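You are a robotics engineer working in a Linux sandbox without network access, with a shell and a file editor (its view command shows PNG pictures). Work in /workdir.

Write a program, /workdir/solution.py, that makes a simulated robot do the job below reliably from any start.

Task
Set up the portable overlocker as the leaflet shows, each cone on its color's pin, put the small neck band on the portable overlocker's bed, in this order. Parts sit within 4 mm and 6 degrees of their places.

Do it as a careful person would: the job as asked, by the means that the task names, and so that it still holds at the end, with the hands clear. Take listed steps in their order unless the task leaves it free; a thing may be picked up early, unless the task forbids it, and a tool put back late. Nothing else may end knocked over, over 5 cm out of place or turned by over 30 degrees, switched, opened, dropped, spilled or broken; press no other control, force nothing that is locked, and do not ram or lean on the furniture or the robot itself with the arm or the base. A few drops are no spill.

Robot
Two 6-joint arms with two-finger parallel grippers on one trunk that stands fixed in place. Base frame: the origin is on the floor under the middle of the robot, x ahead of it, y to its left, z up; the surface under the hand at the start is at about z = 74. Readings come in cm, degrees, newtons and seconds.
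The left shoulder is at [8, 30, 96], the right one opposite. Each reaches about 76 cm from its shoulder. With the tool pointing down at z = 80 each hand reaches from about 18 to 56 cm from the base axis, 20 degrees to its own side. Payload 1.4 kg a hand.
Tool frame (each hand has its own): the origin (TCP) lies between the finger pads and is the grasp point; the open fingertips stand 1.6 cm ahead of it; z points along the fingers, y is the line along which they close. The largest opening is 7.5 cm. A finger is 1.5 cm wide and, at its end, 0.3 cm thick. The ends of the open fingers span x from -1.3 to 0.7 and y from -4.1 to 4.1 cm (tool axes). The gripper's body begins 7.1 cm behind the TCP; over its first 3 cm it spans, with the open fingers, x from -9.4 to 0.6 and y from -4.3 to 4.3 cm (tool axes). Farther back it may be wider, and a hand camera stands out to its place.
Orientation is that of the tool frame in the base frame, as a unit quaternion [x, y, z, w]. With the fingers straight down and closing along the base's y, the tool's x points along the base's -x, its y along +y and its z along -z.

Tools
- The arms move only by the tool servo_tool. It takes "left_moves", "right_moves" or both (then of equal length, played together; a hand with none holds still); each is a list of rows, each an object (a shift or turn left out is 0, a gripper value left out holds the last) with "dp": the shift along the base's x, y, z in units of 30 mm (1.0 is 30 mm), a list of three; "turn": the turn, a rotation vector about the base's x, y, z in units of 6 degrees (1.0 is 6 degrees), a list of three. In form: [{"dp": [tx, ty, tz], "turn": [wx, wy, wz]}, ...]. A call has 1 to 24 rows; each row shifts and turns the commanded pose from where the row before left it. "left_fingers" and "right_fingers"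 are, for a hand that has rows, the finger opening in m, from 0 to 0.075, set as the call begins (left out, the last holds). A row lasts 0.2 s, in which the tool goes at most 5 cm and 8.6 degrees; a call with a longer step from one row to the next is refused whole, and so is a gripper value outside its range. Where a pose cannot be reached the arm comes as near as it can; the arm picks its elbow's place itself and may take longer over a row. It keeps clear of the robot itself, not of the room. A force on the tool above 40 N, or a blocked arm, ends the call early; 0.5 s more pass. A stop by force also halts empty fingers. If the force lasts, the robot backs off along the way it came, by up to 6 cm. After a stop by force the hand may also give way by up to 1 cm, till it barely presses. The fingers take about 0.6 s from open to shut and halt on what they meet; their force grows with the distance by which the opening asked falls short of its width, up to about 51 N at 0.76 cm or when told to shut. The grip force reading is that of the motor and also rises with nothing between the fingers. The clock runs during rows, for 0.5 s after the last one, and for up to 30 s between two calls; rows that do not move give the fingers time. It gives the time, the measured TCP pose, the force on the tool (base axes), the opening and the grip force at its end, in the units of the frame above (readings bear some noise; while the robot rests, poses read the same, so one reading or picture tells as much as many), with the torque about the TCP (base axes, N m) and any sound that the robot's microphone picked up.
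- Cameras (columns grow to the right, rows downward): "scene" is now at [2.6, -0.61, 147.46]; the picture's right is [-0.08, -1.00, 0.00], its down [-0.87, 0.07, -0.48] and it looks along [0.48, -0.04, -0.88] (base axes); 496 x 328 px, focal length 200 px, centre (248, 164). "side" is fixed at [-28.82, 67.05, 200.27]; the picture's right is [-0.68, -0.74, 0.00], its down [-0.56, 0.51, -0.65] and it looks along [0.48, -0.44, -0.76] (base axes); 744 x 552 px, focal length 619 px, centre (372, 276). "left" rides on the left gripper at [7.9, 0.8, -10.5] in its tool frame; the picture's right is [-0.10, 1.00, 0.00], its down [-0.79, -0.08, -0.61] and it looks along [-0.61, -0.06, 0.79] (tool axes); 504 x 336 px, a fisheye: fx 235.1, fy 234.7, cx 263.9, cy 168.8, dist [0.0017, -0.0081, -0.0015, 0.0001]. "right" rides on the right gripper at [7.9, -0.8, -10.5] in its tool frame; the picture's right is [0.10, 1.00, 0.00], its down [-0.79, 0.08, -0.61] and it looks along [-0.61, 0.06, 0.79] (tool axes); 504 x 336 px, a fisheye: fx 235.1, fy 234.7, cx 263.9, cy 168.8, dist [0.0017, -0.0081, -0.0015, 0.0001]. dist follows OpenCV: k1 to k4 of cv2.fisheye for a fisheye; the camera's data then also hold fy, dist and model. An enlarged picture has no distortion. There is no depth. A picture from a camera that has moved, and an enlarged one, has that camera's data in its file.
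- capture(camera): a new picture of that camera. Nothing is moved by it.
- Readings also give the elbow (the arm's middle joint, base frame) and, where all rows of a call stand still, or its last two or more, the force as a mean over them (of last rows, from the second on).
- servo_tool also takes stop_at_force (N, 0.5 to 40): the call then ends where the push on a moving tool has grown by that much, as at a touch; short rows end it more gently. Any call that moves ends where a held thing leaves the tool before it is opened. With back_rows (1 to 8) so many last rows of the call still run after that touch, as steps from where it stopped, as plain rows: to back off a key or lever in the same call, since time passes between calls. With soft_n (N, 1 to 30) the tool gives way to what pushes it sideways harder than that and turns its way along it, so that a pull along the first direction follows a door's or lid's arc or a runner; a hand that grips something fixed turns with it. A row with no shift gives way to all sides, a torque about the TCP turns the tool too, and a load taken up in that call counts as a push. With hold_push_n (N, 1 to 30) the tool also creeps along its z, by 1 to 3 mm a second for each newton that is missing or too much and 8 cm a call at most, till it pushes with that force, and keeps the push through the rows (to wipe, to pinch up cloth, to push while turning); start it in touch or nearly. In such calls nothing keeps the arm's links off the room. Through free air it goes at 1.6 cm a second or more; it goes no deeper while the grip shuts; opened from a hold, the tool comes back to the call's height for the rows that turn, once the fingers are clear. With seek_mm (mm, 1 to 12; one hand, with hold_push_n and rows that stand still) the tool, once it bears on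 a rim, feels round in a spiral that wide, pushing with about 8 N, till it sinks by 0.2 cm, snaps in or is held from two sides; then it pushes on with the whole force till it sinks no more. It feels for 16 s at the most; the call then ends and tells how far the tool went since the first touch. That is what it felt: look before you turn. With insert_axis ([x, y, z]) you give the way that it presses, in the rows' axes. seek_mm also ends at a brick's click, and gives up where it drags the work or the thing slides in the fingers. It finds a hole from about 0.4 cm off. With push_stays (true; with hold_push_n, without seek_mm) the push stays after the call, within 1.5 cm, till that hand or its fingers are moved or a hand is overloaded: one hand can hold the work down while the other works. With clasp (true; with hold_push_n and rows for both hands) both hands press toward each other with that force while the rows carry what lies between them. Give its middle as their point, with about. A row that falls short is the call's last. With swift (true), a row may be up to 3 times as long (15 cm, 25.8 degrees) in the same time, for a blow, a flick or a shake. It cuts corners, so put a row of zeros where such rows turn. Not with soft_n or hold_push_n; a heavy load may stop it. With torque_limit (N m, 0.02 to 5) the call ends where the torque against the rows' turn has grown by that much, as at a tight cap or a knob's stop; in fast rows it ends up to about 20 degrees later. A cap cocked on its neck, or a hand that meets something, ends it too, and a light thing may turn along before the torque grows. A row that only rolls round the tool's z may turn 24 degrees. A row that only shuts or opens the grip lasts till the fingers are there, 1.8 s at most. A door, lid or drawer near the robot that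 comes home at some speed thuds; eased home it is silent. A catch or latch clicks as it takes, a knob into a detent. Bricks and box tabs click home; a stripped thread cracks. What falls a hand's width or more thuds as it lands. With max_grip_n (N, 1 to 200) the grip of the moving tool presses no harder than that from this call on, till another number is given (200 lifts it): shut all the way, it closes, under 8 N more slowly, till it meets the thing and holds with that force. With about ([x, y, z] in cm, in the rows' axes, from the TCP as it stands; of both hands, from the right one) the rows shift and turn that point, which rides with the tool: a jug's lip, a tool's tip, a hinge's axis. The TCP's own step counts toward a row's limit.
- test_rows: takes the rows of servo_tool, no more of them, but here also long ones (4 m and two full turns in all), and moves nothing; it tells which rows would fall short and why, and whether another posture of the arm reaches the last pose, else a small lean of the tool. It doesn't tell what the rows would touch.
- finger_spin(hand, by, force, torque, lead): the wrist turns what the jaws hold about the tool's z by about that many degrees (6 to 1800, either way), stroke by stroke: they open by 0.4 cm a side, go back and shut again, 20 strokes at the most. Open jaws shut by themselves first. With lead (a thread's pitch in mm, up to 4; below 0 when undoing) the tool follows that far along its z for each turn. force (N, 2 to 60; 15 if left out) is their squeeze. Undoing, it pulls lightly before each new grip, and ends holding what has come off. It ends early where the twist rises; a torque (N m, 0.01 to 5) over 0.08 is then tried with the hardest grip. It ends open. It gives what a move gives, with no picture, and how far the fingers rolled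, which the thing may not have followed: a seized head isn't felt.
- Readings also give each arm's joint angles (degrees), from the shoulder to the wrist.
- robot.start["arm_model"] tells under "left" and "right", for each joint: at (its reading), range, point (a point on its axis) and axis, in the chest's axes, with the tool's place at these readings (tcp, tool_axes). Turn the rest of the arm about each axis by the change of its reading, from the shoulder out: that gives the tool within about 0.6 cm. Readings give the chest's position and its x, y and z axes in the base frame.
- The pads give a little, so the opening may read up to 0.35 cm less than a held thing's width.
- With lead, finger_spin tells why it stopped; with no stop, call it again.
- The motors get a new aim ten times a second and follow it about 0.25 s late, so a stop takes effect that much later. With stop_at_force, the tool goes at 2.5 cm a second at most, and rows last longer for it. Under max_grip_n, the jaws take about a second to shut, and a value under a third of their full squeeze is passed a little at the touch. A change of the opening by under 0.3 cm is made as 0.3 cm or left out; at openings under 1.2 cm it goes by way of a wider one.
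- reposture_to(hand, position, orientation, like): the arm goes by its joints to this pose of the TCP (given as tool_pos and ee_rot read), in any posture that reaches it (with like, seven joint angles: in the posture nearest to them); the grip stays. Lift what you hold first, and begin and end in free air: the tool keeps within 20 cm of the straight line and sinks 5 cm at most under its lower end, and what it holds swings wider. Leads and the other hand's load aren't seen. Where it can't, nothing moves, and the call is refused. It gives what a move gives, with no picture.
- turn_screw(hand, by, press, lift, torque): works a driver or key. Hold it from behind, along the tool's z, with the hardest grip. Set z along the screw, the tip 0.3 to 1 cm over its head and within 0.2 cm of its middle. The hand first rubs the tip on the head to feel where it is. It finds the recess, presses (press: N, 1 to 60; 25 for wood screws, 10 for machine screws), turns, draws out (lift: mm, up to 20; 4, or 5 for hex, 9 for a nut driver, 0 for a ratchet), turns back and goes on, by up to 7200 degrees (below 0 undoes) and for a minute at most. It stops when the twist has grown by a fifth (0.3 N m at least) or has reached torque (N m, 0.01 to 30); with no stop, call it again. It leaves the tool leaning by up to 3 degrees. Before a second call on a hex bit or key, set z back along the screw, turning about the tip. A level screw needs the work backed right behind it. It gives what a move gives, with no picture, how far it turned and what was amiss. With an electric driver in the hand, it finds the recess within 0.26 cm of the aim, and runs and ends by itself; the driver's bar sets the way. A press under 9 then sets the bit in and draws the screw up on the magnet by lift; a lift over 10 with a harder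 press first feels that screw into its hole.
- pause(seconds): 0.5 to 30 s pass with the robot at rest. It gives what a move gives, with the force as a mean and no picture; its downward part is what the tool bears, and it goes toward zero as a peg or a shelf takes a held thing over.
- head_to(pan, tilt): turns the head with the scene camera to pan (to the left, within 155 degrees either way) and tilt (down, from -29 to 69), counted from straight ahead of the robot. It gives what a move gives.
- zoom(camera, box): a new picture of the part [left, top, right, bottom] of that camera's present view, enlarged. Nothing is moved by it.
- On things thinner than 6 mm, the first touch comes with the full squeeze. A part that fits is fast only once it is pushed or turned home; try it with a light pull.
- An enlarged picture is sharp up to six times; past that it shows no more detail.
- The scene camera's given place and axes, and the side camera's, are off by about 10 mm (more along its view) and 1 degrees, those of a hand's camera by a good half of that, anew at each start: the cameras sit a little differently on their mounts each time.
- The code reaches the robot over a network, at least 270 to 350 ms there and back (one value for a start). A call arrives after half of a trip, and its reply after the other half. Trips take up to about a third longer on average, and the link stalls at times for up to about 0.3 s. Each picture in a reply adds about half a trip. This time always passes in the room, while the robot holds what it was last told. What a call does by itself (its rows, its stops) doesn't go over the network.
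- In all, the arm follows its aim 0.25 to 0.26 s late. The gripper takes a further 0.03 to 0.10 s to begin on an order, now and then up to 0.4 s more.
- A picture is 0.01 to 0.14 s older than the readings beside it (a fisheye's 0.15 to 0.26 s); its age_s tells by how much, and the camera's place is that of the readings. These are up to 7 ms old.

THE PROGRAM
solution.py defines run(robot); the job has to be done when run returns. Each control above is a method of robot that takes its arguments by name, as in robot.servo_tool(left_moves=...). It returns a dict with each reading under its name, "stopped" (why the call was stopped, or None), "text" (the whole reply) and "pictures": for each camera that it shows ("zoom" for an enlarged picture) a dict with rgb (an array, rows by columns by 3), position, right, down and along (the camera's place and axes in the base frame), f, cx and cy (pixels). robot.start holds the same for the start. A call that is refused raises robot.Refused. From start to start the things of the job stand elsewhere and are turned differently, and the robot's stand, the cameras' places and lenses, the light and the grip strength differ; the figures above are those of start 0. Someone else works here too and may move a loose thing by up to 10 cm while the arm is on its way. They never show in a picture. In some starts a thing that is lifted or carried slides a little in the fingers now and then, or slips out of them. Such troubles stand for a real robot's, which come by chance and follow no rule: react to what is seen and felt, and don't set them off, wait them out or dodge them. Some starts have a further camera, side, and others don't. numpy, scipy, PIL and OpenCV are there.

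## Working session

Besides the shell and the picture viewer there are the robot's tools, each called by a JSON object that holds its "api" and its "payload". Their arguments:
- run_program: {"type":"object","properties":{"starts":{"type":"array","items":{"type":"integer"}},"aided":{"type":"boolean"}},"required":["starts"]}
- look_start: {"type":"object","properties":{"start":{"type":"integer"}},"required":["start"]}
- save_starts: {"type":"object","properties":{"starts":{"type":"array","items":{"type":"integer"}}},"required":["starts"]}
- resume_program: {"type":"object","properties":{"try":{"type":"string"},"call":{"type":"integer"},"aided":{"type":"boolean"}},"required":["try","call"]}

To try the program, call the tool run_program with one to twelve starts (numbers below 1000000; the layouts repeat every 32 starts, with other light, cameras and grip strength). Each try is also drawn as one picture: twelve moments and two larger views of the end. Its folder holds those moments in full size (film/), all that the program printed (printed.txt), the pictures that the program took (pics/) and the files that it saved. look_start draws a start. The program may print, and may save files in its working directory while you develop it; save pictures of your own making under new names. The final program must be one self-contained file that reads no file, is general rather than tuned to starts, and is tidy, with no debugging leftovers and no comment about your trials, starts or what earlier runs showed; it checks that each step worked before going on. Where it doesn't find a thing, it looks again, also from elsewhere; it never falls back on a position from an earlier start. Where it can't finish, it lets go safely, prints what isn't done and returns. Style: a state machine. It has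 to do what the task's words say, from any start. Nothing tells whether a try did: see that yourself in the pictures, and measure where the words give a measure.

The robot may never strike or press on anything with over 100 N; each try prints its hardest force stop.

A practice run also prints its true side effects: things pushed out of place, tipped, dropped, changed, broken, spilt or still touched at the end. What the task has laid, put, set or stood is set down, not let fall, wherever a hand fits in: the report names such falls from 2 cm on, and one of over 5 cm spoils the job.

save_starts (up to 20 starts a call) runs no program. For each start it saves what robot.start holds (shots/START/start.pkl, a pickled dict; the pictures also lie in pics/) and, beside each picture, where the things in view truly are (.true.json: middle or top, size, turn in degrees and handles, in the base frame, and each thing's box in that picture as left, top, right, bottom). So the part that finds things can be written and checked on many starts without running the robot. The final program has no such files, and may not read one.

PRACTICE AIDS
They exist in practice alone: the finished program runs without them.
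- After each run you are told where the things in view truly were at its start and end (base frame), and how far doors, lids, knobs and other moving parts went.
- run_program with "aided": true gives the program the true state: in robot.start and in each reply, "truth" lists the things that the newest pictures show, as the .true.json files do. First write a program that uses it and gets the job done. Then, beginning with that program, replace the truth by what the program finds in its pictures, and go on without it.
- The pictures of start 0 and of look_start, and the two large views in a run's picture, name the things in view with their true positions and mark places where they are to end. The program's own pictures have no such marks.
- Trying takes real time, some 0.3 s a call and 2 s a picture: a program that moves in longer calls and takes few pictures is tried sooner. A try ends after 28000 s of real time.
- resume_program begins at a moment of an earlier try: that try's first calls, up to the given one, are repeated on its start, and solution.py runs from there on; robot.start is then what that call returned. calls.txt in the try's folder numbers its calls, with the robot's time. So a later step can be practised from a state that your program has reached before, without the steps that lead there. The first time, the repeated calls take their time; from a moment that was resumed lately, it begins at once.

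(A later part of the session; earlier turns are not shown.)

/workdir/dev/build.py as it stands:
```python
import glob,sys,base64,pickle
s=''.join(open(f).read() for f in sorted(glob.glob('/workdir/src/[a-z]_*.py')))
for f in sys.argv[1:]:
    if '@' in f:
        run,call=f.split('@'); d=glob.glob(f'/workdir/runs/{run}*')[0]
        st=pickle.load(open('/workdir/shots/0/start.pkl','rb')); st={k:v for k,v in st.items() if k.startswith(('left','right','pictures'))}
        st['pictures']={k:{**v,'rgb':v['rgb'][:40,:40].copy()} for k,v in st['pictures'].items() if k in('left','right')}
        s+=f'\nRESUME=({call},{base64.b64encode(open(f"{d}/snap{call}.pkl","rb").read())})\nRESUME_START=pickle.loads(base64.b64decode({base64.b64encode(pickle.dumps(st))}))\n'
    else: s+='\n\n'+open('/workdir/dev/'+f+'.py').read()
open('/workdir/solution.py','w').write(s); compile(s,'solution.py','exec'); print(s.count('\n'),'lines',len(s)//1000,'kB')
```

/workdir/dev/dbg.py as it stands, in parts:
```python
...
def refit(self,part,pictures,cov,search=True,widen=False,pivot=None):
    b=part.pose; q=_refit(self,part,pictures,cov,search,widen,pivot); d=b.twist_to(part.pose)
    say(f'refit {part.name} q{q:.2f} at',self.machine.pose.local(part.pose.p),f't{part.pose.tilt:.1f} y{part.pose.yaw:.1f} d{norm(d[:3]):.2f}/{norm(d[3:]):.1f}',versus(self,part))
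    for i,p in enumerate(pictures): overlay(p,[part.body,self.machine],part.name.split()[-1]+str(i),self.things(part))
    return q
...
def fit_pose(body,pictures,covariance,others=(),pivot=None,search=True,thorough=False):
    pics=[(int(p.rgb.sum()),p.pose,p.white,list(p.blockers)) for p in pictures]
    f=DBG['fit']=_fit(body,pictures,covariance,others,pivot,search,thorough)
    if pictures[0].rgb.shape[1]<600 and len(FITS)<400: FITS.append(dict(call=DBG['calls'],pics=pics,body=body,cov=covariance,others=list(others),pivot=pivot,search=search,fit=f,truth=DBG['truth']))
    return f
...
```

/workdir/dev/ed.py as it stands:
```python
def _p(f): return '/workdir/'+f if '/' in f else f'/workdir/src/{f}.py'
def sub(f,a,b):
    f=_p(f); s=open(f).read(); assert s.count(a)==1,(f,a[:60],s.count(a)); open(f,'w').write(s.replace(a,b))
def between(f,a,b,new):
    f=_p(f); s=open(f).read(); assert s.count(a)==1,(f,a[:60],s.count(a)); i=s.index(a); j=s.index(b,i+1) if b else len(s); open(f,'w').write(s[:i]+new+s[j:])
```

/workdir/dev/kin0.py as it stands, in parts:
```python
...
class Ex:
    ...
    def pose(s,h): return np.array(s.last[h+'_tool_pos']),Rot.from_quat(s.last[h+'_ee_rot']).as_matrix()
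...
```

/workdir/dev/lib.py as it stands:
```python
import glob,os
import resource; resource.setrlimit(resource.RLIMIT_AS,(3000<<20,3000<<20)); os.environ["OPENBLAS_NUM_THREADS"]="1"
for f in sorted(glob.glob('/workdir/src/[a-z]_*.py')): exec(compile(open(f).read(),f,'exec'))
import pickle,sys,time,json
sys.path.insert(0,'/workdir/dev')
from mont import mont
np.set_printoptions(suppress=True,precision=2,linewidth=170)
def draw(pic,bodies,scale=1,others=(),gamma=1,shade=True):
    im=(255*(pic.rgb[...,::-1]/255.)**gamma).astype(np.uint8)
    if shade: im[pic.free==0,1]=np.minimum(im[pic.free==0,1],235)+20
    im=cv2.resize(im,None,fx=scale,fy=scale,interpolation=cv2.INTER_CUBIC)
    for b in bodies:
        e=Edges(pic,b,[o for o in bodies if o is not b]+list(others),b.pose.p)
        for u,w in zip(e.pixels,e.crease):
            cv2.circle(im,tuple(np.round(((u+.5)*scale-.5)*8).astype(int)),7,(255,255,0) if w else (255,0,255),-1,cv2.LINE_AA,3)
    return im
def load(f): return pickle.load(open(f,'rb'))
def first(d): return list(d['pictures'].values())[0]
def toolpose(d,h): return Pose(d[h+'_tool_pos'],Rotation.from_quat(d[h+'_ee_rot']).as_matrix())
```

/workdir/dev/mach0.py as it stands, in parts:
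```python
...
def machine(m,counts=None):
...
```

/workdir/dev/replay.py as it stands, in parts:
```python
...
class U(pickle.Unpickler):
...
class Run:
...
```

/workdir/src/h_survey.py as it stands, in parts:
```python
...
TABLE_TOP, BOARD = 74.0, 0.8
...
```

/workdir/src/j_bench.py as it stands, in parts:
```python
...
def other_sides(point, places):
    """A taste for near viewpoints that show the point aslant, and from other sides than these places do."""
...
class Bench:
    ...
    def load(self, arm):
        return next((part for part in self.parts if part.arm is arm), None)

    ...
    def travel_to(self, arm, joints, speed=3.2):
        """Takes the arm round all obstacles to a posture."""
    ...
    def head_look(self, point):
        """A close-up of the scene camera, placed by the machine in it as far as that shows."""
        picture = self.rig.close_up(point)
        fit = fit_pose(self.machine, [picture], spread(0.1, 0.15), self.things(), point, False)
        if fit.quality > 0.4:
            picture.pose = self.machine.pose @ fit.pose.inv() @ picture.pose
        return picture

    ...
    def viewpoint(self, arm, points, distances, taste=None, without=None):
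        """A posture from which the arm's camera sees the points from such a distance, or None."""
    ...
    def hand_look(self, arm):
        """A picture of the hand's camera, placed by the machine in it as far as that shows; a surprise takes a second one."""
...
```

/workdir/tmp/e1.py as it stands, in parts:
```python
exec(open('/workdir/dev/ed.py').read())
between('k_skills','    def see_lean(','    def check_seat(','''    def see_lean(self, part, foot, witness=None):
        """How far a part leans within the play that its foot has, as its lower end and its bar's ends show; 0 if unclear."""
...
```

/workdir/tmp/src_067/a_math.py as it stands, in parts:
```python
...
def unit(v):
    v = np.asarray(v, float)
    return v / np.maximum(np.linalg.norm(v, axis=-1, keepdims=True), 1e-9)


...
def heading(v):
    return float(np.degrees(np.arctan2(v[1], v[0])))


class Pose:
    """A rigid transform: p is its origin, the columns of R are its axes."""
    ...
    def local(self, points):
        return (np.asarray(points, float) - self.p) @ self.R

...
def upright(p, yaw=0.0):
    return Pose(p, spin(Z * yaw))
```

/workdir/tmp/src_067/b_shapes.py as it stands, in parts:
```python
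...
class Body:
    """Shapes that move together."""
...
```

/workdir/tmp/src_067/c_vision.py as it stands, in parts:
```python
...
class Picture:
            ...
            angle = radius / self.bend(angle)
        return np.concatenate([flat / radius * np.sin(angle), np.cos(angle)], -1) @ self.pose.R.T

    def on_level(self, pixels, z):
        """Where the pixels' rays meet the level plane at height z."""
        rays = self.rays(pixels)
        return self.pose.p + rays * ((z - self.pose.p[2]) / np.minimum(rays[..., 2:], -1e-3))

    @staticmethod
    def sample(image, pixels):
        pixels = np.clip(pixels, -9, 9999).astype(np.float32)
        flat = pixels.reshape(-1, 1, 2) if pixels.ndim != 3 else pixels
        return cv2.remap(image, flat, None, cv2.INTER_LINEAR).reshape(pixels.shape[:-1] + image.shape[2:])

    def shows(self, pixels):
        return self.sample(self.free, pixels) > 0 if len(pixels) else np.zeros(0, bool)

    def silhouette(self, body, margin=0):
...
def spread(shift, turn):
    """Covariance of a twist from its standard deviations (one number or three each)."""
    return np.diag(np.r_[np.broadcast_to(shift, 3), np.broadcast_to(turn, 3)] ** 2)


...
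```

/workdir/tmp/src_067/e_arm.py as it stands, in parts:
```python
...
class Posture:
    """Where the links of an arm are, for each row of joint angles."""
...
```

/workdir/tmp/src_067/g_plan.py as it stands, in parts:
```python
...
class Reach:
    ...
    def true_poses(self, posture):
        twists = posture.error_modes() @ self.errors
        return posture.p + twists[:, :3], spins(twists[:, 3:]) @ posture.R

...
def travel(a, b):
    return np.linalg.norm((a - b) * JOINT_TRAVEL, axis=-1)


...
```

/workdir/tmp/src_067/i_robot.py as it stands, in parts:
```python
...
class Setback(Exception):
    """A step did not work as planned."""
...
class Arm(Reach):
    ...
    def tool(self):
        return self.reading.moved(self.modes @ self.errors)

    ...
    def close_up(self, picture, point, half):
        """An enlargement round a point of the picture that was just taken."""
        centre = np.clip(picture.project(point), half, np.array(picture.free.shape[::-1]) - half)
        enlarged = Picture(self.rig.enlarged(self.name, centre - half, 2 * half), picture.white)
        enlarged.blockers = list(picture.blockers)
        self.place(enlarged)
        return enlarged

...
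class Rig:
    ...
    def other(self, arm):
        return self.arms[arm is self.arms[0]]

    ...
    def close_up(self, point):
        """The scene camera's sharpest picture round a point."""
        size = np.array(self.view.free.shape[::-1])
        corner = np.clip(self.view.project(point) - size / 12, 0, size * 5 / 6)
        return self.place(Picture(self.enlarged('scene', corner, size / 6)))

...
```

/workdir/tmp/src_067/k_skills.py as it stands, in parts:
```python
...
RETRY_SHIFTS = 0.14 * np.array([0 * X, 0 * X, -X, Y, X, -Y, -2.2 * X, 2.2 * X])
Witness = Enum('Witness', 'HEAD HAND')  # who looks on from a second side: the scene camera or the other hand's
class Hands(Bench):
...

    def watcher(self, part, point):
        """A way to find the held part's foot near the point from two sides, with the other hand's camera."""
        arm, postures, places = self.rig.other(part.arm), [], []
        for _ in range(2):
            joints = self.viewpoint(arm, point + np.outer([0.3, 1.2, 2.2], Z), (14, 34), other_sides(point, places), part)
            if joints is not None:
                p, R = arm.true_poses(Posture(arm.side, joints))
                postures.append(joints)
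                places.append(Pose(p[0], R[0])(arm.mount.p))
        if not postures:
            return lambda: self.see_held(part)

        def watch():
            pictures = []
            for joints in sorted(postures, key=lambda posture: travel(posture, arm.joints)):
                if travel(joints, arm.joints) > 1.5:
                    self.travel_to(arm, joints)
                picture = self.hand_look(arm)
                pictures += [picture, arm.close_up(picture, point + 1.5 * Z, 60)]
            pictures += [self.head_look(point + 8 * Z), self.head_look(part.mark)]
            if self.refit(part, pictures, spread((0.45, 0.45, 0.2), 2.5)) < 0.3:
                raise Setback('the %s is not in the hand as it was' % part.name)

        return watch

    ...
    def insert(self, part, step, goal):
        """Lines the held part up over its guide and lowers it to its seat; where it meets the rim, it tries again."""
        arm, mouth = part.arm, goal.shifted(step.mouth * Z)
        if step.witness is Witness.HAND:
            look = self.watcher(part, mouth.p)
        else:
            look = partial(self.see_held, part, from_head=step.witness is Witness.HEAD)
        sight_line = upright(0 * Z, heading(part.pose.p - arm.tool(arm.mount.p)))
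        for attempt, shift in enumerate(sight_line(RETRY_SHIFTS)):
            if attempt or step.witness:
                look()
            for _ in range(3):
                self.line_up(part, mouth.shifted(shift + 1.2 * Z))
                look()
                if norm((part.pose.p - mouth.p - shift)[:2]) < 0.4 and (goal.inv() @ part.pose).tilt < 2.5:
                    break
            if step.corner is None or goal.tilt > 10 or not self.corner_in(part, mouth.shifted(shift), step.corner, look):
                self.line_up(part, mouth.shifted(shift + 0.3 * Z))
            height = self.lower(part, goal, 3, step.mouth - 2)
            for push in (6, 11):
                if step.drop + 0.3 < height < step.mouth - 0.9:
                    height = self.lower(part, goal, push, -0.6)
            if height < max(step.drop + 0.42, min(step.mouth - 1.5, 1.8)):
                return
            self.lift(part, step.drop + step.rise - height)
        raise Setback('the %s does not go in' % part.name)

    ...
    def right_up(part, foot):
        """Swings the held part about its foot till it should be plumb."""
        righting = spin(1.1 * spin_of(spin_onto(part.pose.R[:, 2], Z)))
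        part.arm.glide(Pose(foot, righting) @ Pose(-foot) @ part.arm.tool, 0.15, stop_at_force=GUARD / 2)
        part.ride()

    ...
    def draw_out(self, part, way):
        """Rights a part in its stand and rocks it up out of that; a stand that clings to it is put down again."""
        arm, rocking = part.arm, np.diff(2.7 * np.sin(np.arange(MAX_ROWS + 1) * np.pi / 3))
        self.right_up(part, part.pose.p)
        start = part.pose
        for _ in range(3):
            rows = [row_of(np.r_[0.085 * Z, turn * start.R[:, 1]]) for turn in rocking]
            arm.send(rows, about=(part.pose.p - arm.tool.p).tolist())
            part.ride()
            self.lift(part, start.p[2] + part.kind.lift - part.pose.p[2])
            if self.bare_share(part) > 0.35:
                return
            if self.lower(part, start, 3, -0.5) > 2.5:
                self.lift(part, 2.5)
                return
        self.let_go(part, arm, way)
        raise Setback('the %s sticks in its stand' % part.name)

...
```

View /workdir/tmp/m.png

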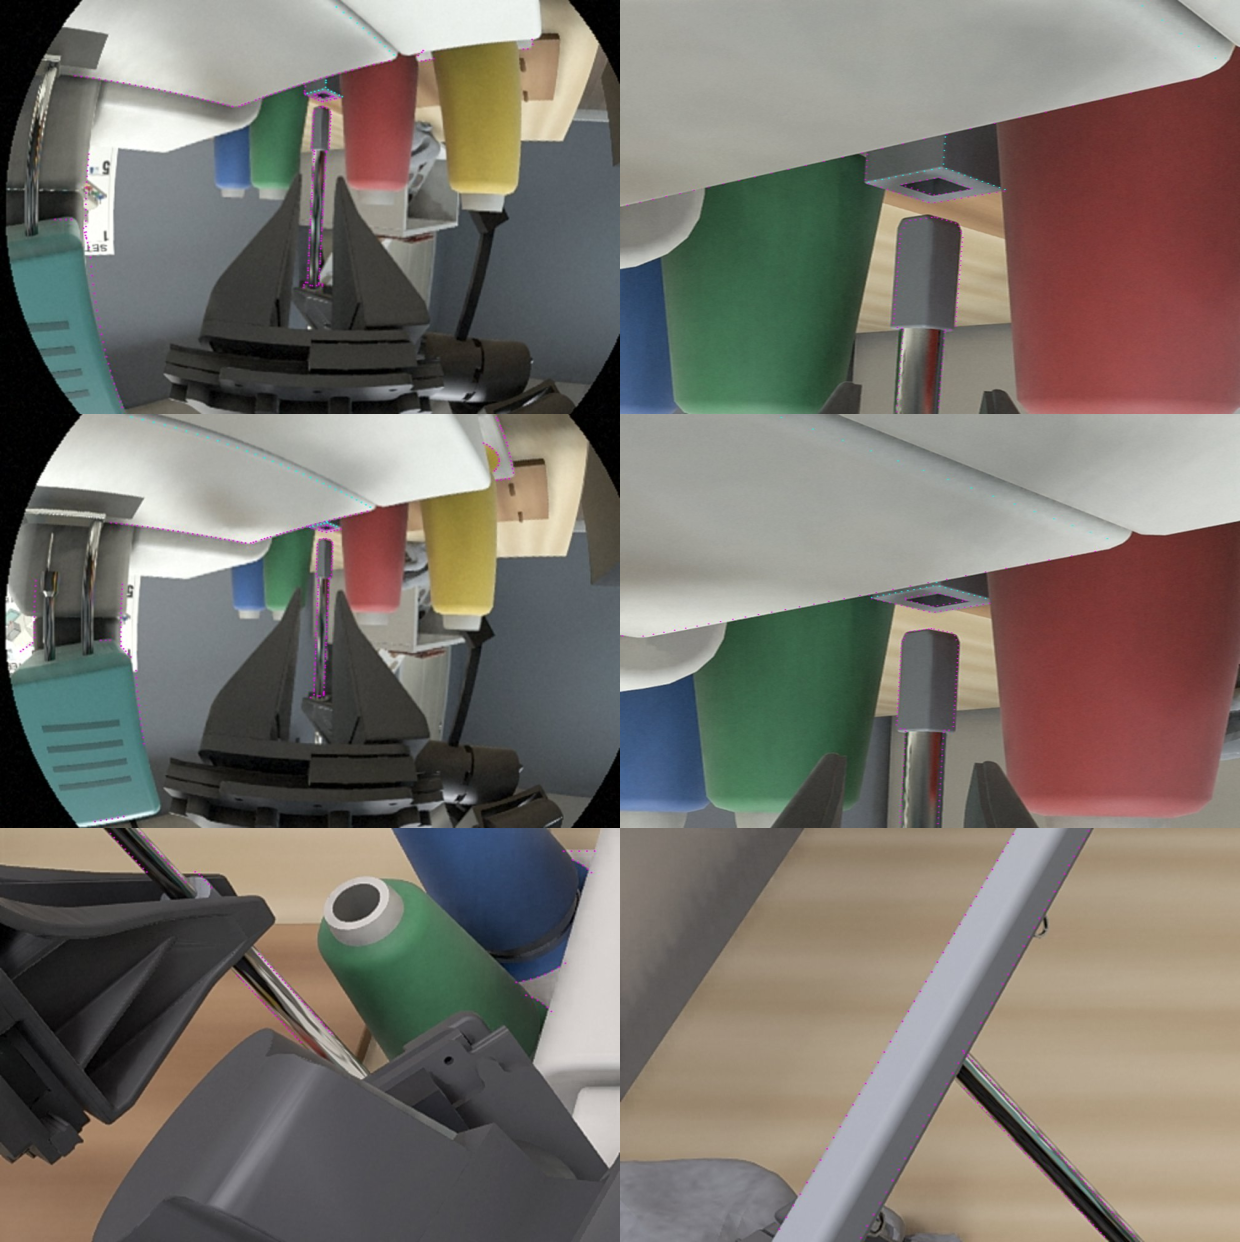

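```bash
cd /workdir; cat > dev/wt.py <<'E'
exec(open('/workdir/dev/replay.py').read())
def truth_err(r,machine,pose):
    T=r['truth']; t=[t for t in T if 'tree' in t['name']]
    return t and machine.pose.local(pose((0,0,14.2)))-r['M'].local(t[0]['centre'])
for d in sorted(glob.glob('/workdir/runs/06[238]*')+glob.glob('/workdir/runs/057*')):
    name=os.path.basename(d)
    if not os.path.exists(d+'/fits.pkl'): continue
    F=U(open(d+'/fits.pkl','rb')).load()
    tree=[r for r in F if len(r['body'].shapes)==7 and r['body'].shapes[0].colour=='metal']
    k=next((i for i,r in enumerate(tree) if len(r['pics'])>=4),None)
    if k is None: print(name,'none',len(F)); continue
    w=tree[k]; own=tree[k-1]; foot=w['fit'].pose.p
    az=lambda p:heading(p[1].p-foot); el=lambda p:np.degrees(np.arcsin(unit(p[1].p-foot)[2]))
    print(name,len(F),'own',f"{az(own['pics'][0]):.0f}/{el(own['pics'][0]):.0f}",'watch',[f'{az(p):.0f}/{el(p):.0f}' for p in w['pics'][:-2:2]],'head',f"{az(w['pics'][-1]):.0f}",'lowers',open(d+'/log.txt').read().split('SEAT thread tree')[1].split('CHECK')[0].count('lower F3'))
E
python dev/wt.py
```

```text
057_start124 270 own 124/37 watch ['-131/25'] head -151 lowers 1
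057_start125 345 own -117/34 watch ['93/30', '150/14'] head -156 lowers 1
057_start126 265 own -131/45 watch ['99/16'] head -163 lowers 1
057_start127 none 214
057_start128 271 own 117/38 watch ['-117/17'] head -159 lowers 1
057_start129 267 own 93/37 watch ['-137/28'] head 175 lowers 1
062_start130 243 own -125/41 watch ['86/32', '153/26'] head -162 lowers 1
062_start131 261 own 117/37 watch ['-119/26', '-152/15'] head -170 lowers 1
062_start132 248 own 95/42 watch ['-119/30'] head 175 lowers 1
062_start133 257 own -180/66 watch ['106/32', '72/-3'] head 179 lowers 1
062_start140 245 own -144/37 watch ['116/28'] head -178 lowers 1
062_start144 315 own -127/43 watch ['94/23'] head -160 lowers 1
063_start134 316 own -127/38 watch ['83/18', '141/20'] head -163 lowers 1
063_start135 261 own -124/38 watch ['103/33'] head -162 lowers 1
063_start136 244 own 138/34 watch ['-141/16', '-110/22'] head -158 lowers 1
063_start137 305 own 114/38 watch ['-118/35'] head -152 lowers 1
063_start138 221 own -128/36 watch ['142/27', '77/24'] head -170 lowers 1
063_start142 238 own -138/35 watch ['74/25', '144/26'] head -167 lowers 1
068_start127 277 own -127/41 watch ['117/27'] head -169 lowers 1
068_start145 260 own -128/39 watch ['90/25', '151/32'] head -161 lowers 1
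068_start147 259 own 117/40 watch ['-132/30'] head -159 lowers 1
068_start150 400 own 152/35 watch ['-134/14', '-131/16'] head -131 lowers 16
068_start151 266 own -123/39 watch ['143/28', '76/25'] head -168 lowers 1
068_start152 287 own 118/38 watch ['-129/25'] head -159 lowers 1
```

```bash
cd /workdir; cat > dev/wt2.py <<'E'
exec(open('/workdir/dev/replay.py').read())
def trueM(F,r):
    for q in [r]+F[::-1]:
        for t in q['truth'] or []:
            if 'top' in t: return upright(t['top'],t['yaw'])@Pose((11,17,-9.5))
for d in sorted(glob.glob('/workdir/runs/06[238]*')+glob.glob('/workdir/runs/057*')):
    name=os.path.basename(d)
    if len(sys.argv)>1 and not any(a in name for a in sys.argv[1:]): continue
    R=Run(name); F=R.fits
    tree=[r for r in F if len(r['body'].shapes)==7 and r['body'].shapes[0].colour=='metal']
    k=next((i for i,r in enumerate(tree) if len(r['pics'])>=4),None)
    if k is None: continue
    w=tree[k]; own=tree[k-1]; M=w['others'][0].pose; TM=trueM(F,w)
    T=[t for r in (w,own) for t in r['truth'] if 'tree' in t['name']]
    W,O=R.pics(w),R.pics(own); out=[]
    for pics in (O,W,W+O):
        f=fit_pose(w['body'],pics,w['cov'],w['others'],w['pivot'],True,True)
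        out.append(f"q{f.quality:.2f} mid{(M.local(f.pose((0,0,14.2)))-TM.local(T[0]['centre']))[:2]} foot{M.local(f.pose.p)[:2]}")
    print(name[9:],' | '.join(out),flush=True)
E
timeout 575 python dev/wt2.py
```

```text
124 q0.86 mid[ 0.11 -0.04] foot[-0.1  -0.04] | q0.87 mid[-0.09 -0.1 ] foot[-0.46  0.03] | q0.84 mid[0.05 0.04] foot[-0.28  0.23]
125 q0.91 mid[-0.32 -0.74] foot[0.47 0.06] | q0.82 mid[-0.02 -0.06] foot[0.44 0.19] | q0.82 mid[-0.02 -0.06] foot[0.44 0.19]
126 q0.69 mid[-0.22  0.39] foot[-0.    0.12] | q0.78 mid[-0.09 -0.09] foot[-0.47 -1.17] | q0.70 mid[-0.11 -0.23] foot[-0.4  -1.46]
128 q0.79 mid[ 0.22 -0.19] foot[-0.11 -0.1 ] | q0.91 mid[-0.01 -0.06] foot[-0.57  0.26] | q0.84 mid[ 0.08 -0.01] foot[-0.54  0.35]
129 q0.84 mid[-0.02 -0.15] foot[-0.18 -0.82] | q0.91 mid[-0.1  -0.07] foot[-0.29 -0.43] | q0.86 mid[-0.09 -0.07] foot[-0.29 -0.43]
130 q0.88 mid[0.06 0.18] foot[ 0.1  -0.19] | q0.88 mid[-0.05  0.05] foot[-0.04 -0.25] | q0.86 mid[-0.01  0.03] foot[-0.05 -0.25]
131 q0.77 mid[ 0.15 -0.38] foot[-0.19 -0.25] | q0.87 mid[-0.07 -0.05] foot[-0.48 -0.27] | q0.82 mid[-0.13 -0.05] foot[-0.48 -0.28]
132 q0.82 mid[0.18 0.01] foot[ 0.01 -0.88] | q0.92 mid[-0.03 -0.01] foot[-0.23 -0.72] | q0.87 mid[ 0.14 -0.  ] foot[-0.26 -0.72]
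133 q0.76 mid[ 0.01 -0.08] foot[-0.17 -0.11] | q0.82 mid[ 0.01 -0.04] foot[-0.08 -0.08] | q0.80 mid[ 0.03 -0.05] foot[-0.09 -0.08]
140 q0.88 mid[ 0.05 -0.09] foot[-0.08  0.25] | q0.80 mid[0.15 0.08] foot[0.09 0.24] | q0.79 mid[0.06 0.01] foot[-0.16  0.13]
144 q0.83 mid[ 0.07 -0.1 ] foot[-0.18 -0.74] | q0.89 mid[-0.1  -0.02] foot[-0.25 -0.51] | q0.85 mid[-0.07 -0.25] foot[-0.21 -0.92]
134 q0.87 mid[0.25 0.28] foot[-0.5  -0.71] | q0.91 mid[-0.04  0.01] foot[-0.28 -0.75] | q0.90 mid[-0.02  0.01] foot[-0.28 -0.75]
135 q0.81 mid[0.45 0.28] foot[ 0.01 -0.15] | q0.81 mid[-0.1   0.12] foot[-0.53 -0.35] | q0.74 mid[-0.11 -0.04] foot[-0.45 -0.62]
136 q0.91 mid[-0.11  0.09] foot[-0.55  0.13] | q0.89 mid[-0.09 -0.01] foot[-0.5 -0.1] | q0.87 mid[-0.05  0.  ] foot[-0.49 -0.08]
137 q0.78 mid[-0.03  0.08] foot[-0.17 -0.11] | q0.87 mid[-0.06 -0.01] foot[-0.26 -0.3 ] | q0.89 mid[-0.    0.07] foot[-0.19 -0.17]
138 q0.96 mid[-0.14  0.12] foot[-0.04 -0.39] | q0.84 mid[-0.09  0.03] foot[-0.33 -0.82] | q0.84 mid[-0.09  0.05] foot[-0.31 -0.77]
142 q0.86 mid[0.01 0.15] foot[ 0.27 -0.55] | q0.83 mid[-0.01  0.06] foot[ 0.36 -0.49] | q0.82 mid[-0.01  0.07] foot[ 0.36 -0.49]
127 q0.79 mid[0.22 0.38] foot[-0.23  0.16] | q0.88 mid[ 0.03 -0.04] foot[-0.25 -0.52] | q0.79 mid[-0.   -0.03] foot[-0.25 -0.51]
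145 q0.85 mid[0.23 0.24] foot[ 0.09 -0.35] | q0.88 mid[0.02 0.  ] foot[-0.14 -0.83] | q0.84 mid[-0.01  0.  ] foot[-0.14 -0.83]
147 q0.77 mid[ 0.19 -0.1 ] foot[-0.25 -0.23] | q0.95 mid[-0.12  0.01] foot[-0.68  0.18] | q0.89 mid[0.06 0.08] foot[-0.59  0.3 ]
150 q0.97 mid[ 0.11 -0.13] foot[-0.2 -0.1] | q0.80 mid[0.37 0.45] foot[0.38 0.49] | q0.76 mid[-0. -0.] foot[-0.16 -0.2 ]
151 q0.89 mid[0.27 0.13] foot[-0.37 -0.03] | q0.82 mid[0.06 0.02] foot[-0.65 -0.28] | q0.80 mid[-0.    0.02] foot[-0.64 -0.27]
152 q0.82 mid[-0.07 -0.15] foot[0.54 0.07] | q0.89 mid[-0.11 -0.03] foot[0.31 0.15] | q0.85 mid[-0.12  0.02] foot[0.38 0.23]
```

```bash
cd /workdir; python - <<'E'
exec(open('/workdir/dev/ed.py').read())
between('k_skills','    def watcher(self, part, point):','    @staticmethod\n    def tool_for','''    def watcher(self, part, point, all_eyes):
        """A way to find the held part's foot near the point from two sides, with the other hand's camera and the head's.

        The holding hand's own camera joins in if asked, or where the other views do not cross.
        """
        arm, postures, places = self.rig.other(part.arm), [], []
        for _ in range(2):
            joints = self.viewpoint(arm, point + np.outer([0.3, 1.2, 2.2], Z), (14, 34), other_sides(point, places), part)
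            if joints is not None:
                p, R = arm.true_poses(Posture(arm.side, joints))
                postures.append(joints)
                places.append(Pose(p[0], R[0])(arm.mount.p))
        if not postures:
            return partial(self.see_held, part, from_head=all_eyes)
        bearings = np.radians([heading(place - point) for place in (*places, self.rig.view.pose.p)])
        all_eyes = all_eyes or np.sin(bearings[:, None] - bearings).max() < 0.45

        def watch():
            pictures = [self.hand_look(part.arm)] if all_eyes else []
            for joints in sorted(postures, key=lambda posture: travel(posture, arm.joints)):
                if travel(joints, arm.joints) > 1.5:
                    self.travel_to(arm, joints)
                picture = self.hand_look(arm)
                pictures += [picture, arm.close_up(picture, point + 1.5 * Z, 60)]
            pictures += [self.head_look(point + 8 * Z), self.head_look(part.mark)]
            if self.refit(part, pictures, spread((0.45, 0.45, 0.2), 2.5)) < 0.3:
                raise Setback('the %s is not in the hand as it was' % part.name)

        return watch

''')
sub('k_skills','''        if step.witness is Witness.HAND:
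            look = self.watcher(part, mouth.p)
        else:
            look = partial(self.see_held, part, from_head=step.witness is Witness.HEAD)
        sight_line = upright(0 * Z, heading(part.pose.p - arm.tool(arm.mount.p)))
        for attempt, shift in enumerate(sight_line(RETRY_SHIFTS)):
''','''        look = partial(self.see_held, part, from_head=step.witness is Witness.HEAD)
        sight_line = upright(0 * Z, heading(part.pose.p - arm.tool(arm.mount.p)))
        for attempt, shift in enumerate(sight_line(RETRY_SHIFTS)):
            if step.witness is Witness.HAND and attempt in (0, 1, 4):
                look = self.watcher(part, mouth.p, attempt > 0)
''')
sub('k_skills','''        self.right_up(part, part.pose.p)
        start = part.pose
''','''        self.right_up(part, part.pose.p)
        start = part.pose
        if start.p[2] < TABLE_TOP + 2:
            self.block = Body(part.kind.stand, start)
''')
E
grep -n "PLAN thread" runs/068_start150/log.txt | head -1; python dev/build.py dbg 068_start150@468; sed -n 468,469p runs/068_start150/calls.txt | cut -c1-150
```

```text
214:[468|847|568] == PLAN thread tree 3.4 left w1.45 [ 45.03 -17.68  74.15] 0.3(t84 h-31) 3.0(t83 h-30) final  
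2955 lines 26409 kB
468 850.7 s zoom
469 862.2 s servo_tool
```

{"api": "resume_program", "payload": {"try": "068_start150", "call": 468, "aided": true}}

```text
start 150: the program ran to its end; ended at 1077 s after 126 calls; force stops 0; side effects: none; picture: runs/069_start150/film.png
truly, at the start (base frame, cm): cone holder middle [22.5, 57.8, 76.5], turned 90.0 degrees; thread cone middle [46.5, 49.0, 80.4], turned 90.0 degrees; cone holder middle [22.5, 49.2, 76.5], turned 90.0 degrees; thread cone middle [37.9, 60.7, 80.4], turned -158.0 degrees; cone holder middle [25.3, 66.8, 75.7], turned 100.0 degrees; thread cone middle [49.2, 57.5, 80.4], turned -125.0 degrees; cone holder middle [29.5, 49.2, 76.5], turned 90.0 degrees; thread cone middle [37.5, 49.0, 80.4], turned 90.0 degrees; thread tree middle [45.4, -16.9, 89.0], turned -1.0 degrees; bed extension middle [45.8, -1.9, 78.4], turned -91.0 degrees; trim catcher middle [45.6, -10.1, 76.8], turned -1.0 degrees; small neck band middle [26.5, -4.3, 74.2], its own corners [[23.0, -12.2, 74.1], [29.6, -12.3, 74.1], [29.9, -12.2, 74.2], [23.3, -12.2, 74.3]], 55% lying open; portable overlocker's bed top [26.7, 21.7, 83.5], turned 0.0 degrees; orange shorts middle [47.5, -29.5, 78.2], its own corners (two of the hem, then the upper outer ends) [[42.7, -26.7, 74.1], [46.1, -35.1, 74.1], [51.3, -31.9, 74.4], [51.2, -27.0, 74.1]], the middle of its top edge [54.9, -27.5, 74.2], 19% lying open; cone board middle [35.0, 53.5, 75.1], turned -90.0 degrees; fittings board middle [45.6, -9.1, 76.0], turned -91.0 degrees
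truly, at the end (base frame, cm): cone holder middle [25.6, 38.7, 79.2], turned 50.0 degrees; thread cone middle [25.7, 38.8, 83.5], turned 65.0 degrees; cone holder middle [32.6, 38.7, 79.2], turned 49.0 degrees; thread cone middle [32.6, 38.7, 83.5], turned 172.0 degrees; cone holder middle [43.0, 38.7, 79.2], turned 49.0 degrees; thread cone middle [43.0, 38.6, 83.5], turned -139.0 degrees; cone holder middle [50.0, 38.7, 79.2], turned 89.0 degrees; thread cone middle [50.1, 38.8, 83.5], turned 75.0 degrees; thread tree middle [37.7, 38.7, 91.7], turned -1.0 degrees; bed extension middle [24.7, 21.8, 79.8], turned 0.0 degrees; trim catcher middle [47.4, 8.8, 77.2], turned -180.0 degrees; small neck band middle [28.1, 22.2, 84.2], its own corners [[35.1, 25.8, 83.6], [30.2, 30.1, 83.6], [24.1, 29.8, 83.6], [30.6, 30.1, 83.8]], 60% lying open; portable overlocker's bed top [26.7, 21.7, 83.5], turned 0.0 degrees
all done
real 563s, cpu 34s, 594 calls, 308 MB
```

```bash
cd /workdir; awk 'length>130 {print FILENAME":"FNR": "length}' src/*.py; echo; awk 'length>120' src/*.py | wc -l; sed -n 1,30p src/a_math.py; grep -n "#" src/*.py | grep -v "# -----" | cut -c1-170
```

```text
src/d_models.py:18: 142
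src/j_bench.py:323: 135
src/j_bench.py:330: 131
src/j_bench.py:377: 137
src/k_skills.py:47: 142

60
from copy import copy
from enum import Enum
from functools import lru_cache, partial
from itertools import islice, product

import cv2
import numpy as np
from scipy.spatial import ConvexHull
from scipy.spatial.distance import cdist
from scipy.spatial.transform import Rotation

X, Y, Z = np.eye(3)


# --------------------------------------------------------------------------- poses (cm, degrees)

def unit(v):
    v = np.asarray(v, float)
    return v / np.maximum(np.linalg.norm(v, axis=-1, keepdims=True), 1e-9)


def norm(v):
    return float(np.linalg.norm(v))


def wrap(angle, period=360.0):
    return (angle + period / 2) % period - period / 2


def spin(vector):
src/c_vision.py:7:HUES = {  # hue, its half range and the least saturation
src/c_vision.py:311:CLEAR_FIT = 0.78  # the share of the outline that leaves no doubt
src/c_vision.py:312:SAMPLE_SPACING = 3.0  # pixels
src/c_vision.py:313:SHEEN = 4.0  # pixels; so far from a cone's edge the thread's gloss may hide its colour
src/c_vision.py:314:EDGE_NOISE = 1.0  # pixels; more than one sample's scatter, since neighbours err together
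src/d_models.py:5:# The overlocker's frame lies on the table under the tree's socket, with x along the row of pins.
src/e_arm.py:5:# Joints: azimuth, shoulder, elbow, wrist pitch, wrist yaw, roll.
src/e_arm.py:88:USUAL_SAG = (1.7, 1.8)  # the first two modes, by which the arm gives way to its weight
src/e_arm.py:89:LOCAL_ERROR = np.array([0.1, 0.1, 0.1, 0.16, 0.16, 0.16])  # the last six modes, which hold only near one posture
src/f_parts.py:5:SHUT = 0.12  # fingers closer than this hold nothing
src/f_parts.py:6:BOX_FALLS = (90 * X, 180 * X, 90 * Y)  # on its side, on its top, on its end
src/f_parts.py:130:    play = [Box((-14, 14), (-2.5, 2.5), (27.2, 30)), Box((-13.5, 13.5), (-1.2, 1.2), (26.4, 27.4))]  # what the bar may sweep
src/f_parts.py:137:               for yaw in range(60, 121, 10) for tilt in (62, 69, 76, 83, 90)]  # shallow, for a tree that has fallen
src/g_plan.py:5:FAR = 3.0  # clearance beyond this counts for nothing
src/g_plan.py:12:        self.side, self.disfavour = side, 0.0  # the extra cost of an arm that has had setbacks with the present part
src/g_plan.py:221:JOINT_TRAVEL = np.array([0.7, 0.7, 0.6, 0.4, 0.3, 0.2])  # roughly the hand's way in cm per degree
src/g_plan.py:223:OVER_TABLE = 27.0  # from this x on, a load is carried well inside the table's front edge
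src/h_survey.py:6:FARTHEST = 79.0  # no hand can take what lies farther ahead
src/i_robot.py:7:GUARD = 25  # N; a force that the joints' friction does not feign
src/i_robot.py:8:CREEP = 0.04  # cm a row for each newton of push
src/i_robot.py:38:        self.exit = None  # the pose to which the hand draws back from close quarters
src/i_robot.py:197:        self.askew = Pose()  # the scene camera's true pose in its given one
src/i_robot.py:198:        self.view = None  # its last whole picture
src/j_bench.py:7:SURE = 0.6  # the likeness from which on a sighting is trusted
src/j_bench.py:70:        self.dead_ends = 0  # searches for a way that have failed in a row
src/j_bench.py:71:        self.orderly = None  # the impression of the last survey before the step in hand
src/j_bench.py:72:        self.mistakes = []  # kinds and places of faint sightings that a close look did not bear out
src/k_skills.py:6:Witness = Enum('Witness', 'HEAD HAND')  # who looks on from a second side: the scene camera or the other hand's
src/l_job.py:17:        self.rise = mouth - drop + 1.8  # so far over where it is let go, the part is clear of its guide
src/l_job.py:37:UNREADABLE = (ValueError, IndexError, cv2.error)  # what a picture that shows nothing of use may raise
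```

```bash
cd /workdir; cat > dev/unused.py <<'E'
import ast,re,glob,collections
s=''.join(open(f).read() for f in sorted(glob.glob('/workdir/src/[a-z]_*.py'))); T=ast.parse(s)
loads=collections.Counter(); defs=set()
for n in ast.walk(T):
    if isinstance(n,ast.Name): (loads.update([n.id]) if isinstance(n.ctx,ast.Load) else None)
    elif isinstance(n,ast.Attribute): (loads.update([n.attr]) if isinstance(n.ctx,ast.Load) else defs.add(n.attr))
    elif isinstance(n,(ast.FunctionDef,ast.ClassDef)): defs.add(n.name)
    elif isinstance(n,(ast.Import,ast.ImportFrom)): defs|={a.asname or a.name for a in n.names}
for n in T.body:
    if isinstance(n,ast.Assign): defs|={m.id for t in n.targets for m in ast.walk(t) if isinstance(m,ast.Name)}
print('unused:',sorted(d for d in defs if not loads[d] and not d.startswith('__')))
for f in ast.walk(T):
    if isinstance(f,ast.FunctionDef):
        L={n.id for n in ast.walk(f) if isinstance(n,ast.Name) and isinstance(n.ctx,ast.Load)}
        S={n.id for n in ast.walk(f) if isinstance(n,ast.Name) and isinstance(n.ctx,ast.Store)}|{a.arg for a in f.args.args}
        u=S-L-{'_','self'}
        if u: print(f.name,u)
E
python dev/unused.py
```

```text
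unused: ['carry', 'check', 'force', 'give_up', 'hand_over', 'put_away', 'recover', 'set_down']
best_site {'away'}
outline {'eye'}
taste {'joints'}
```

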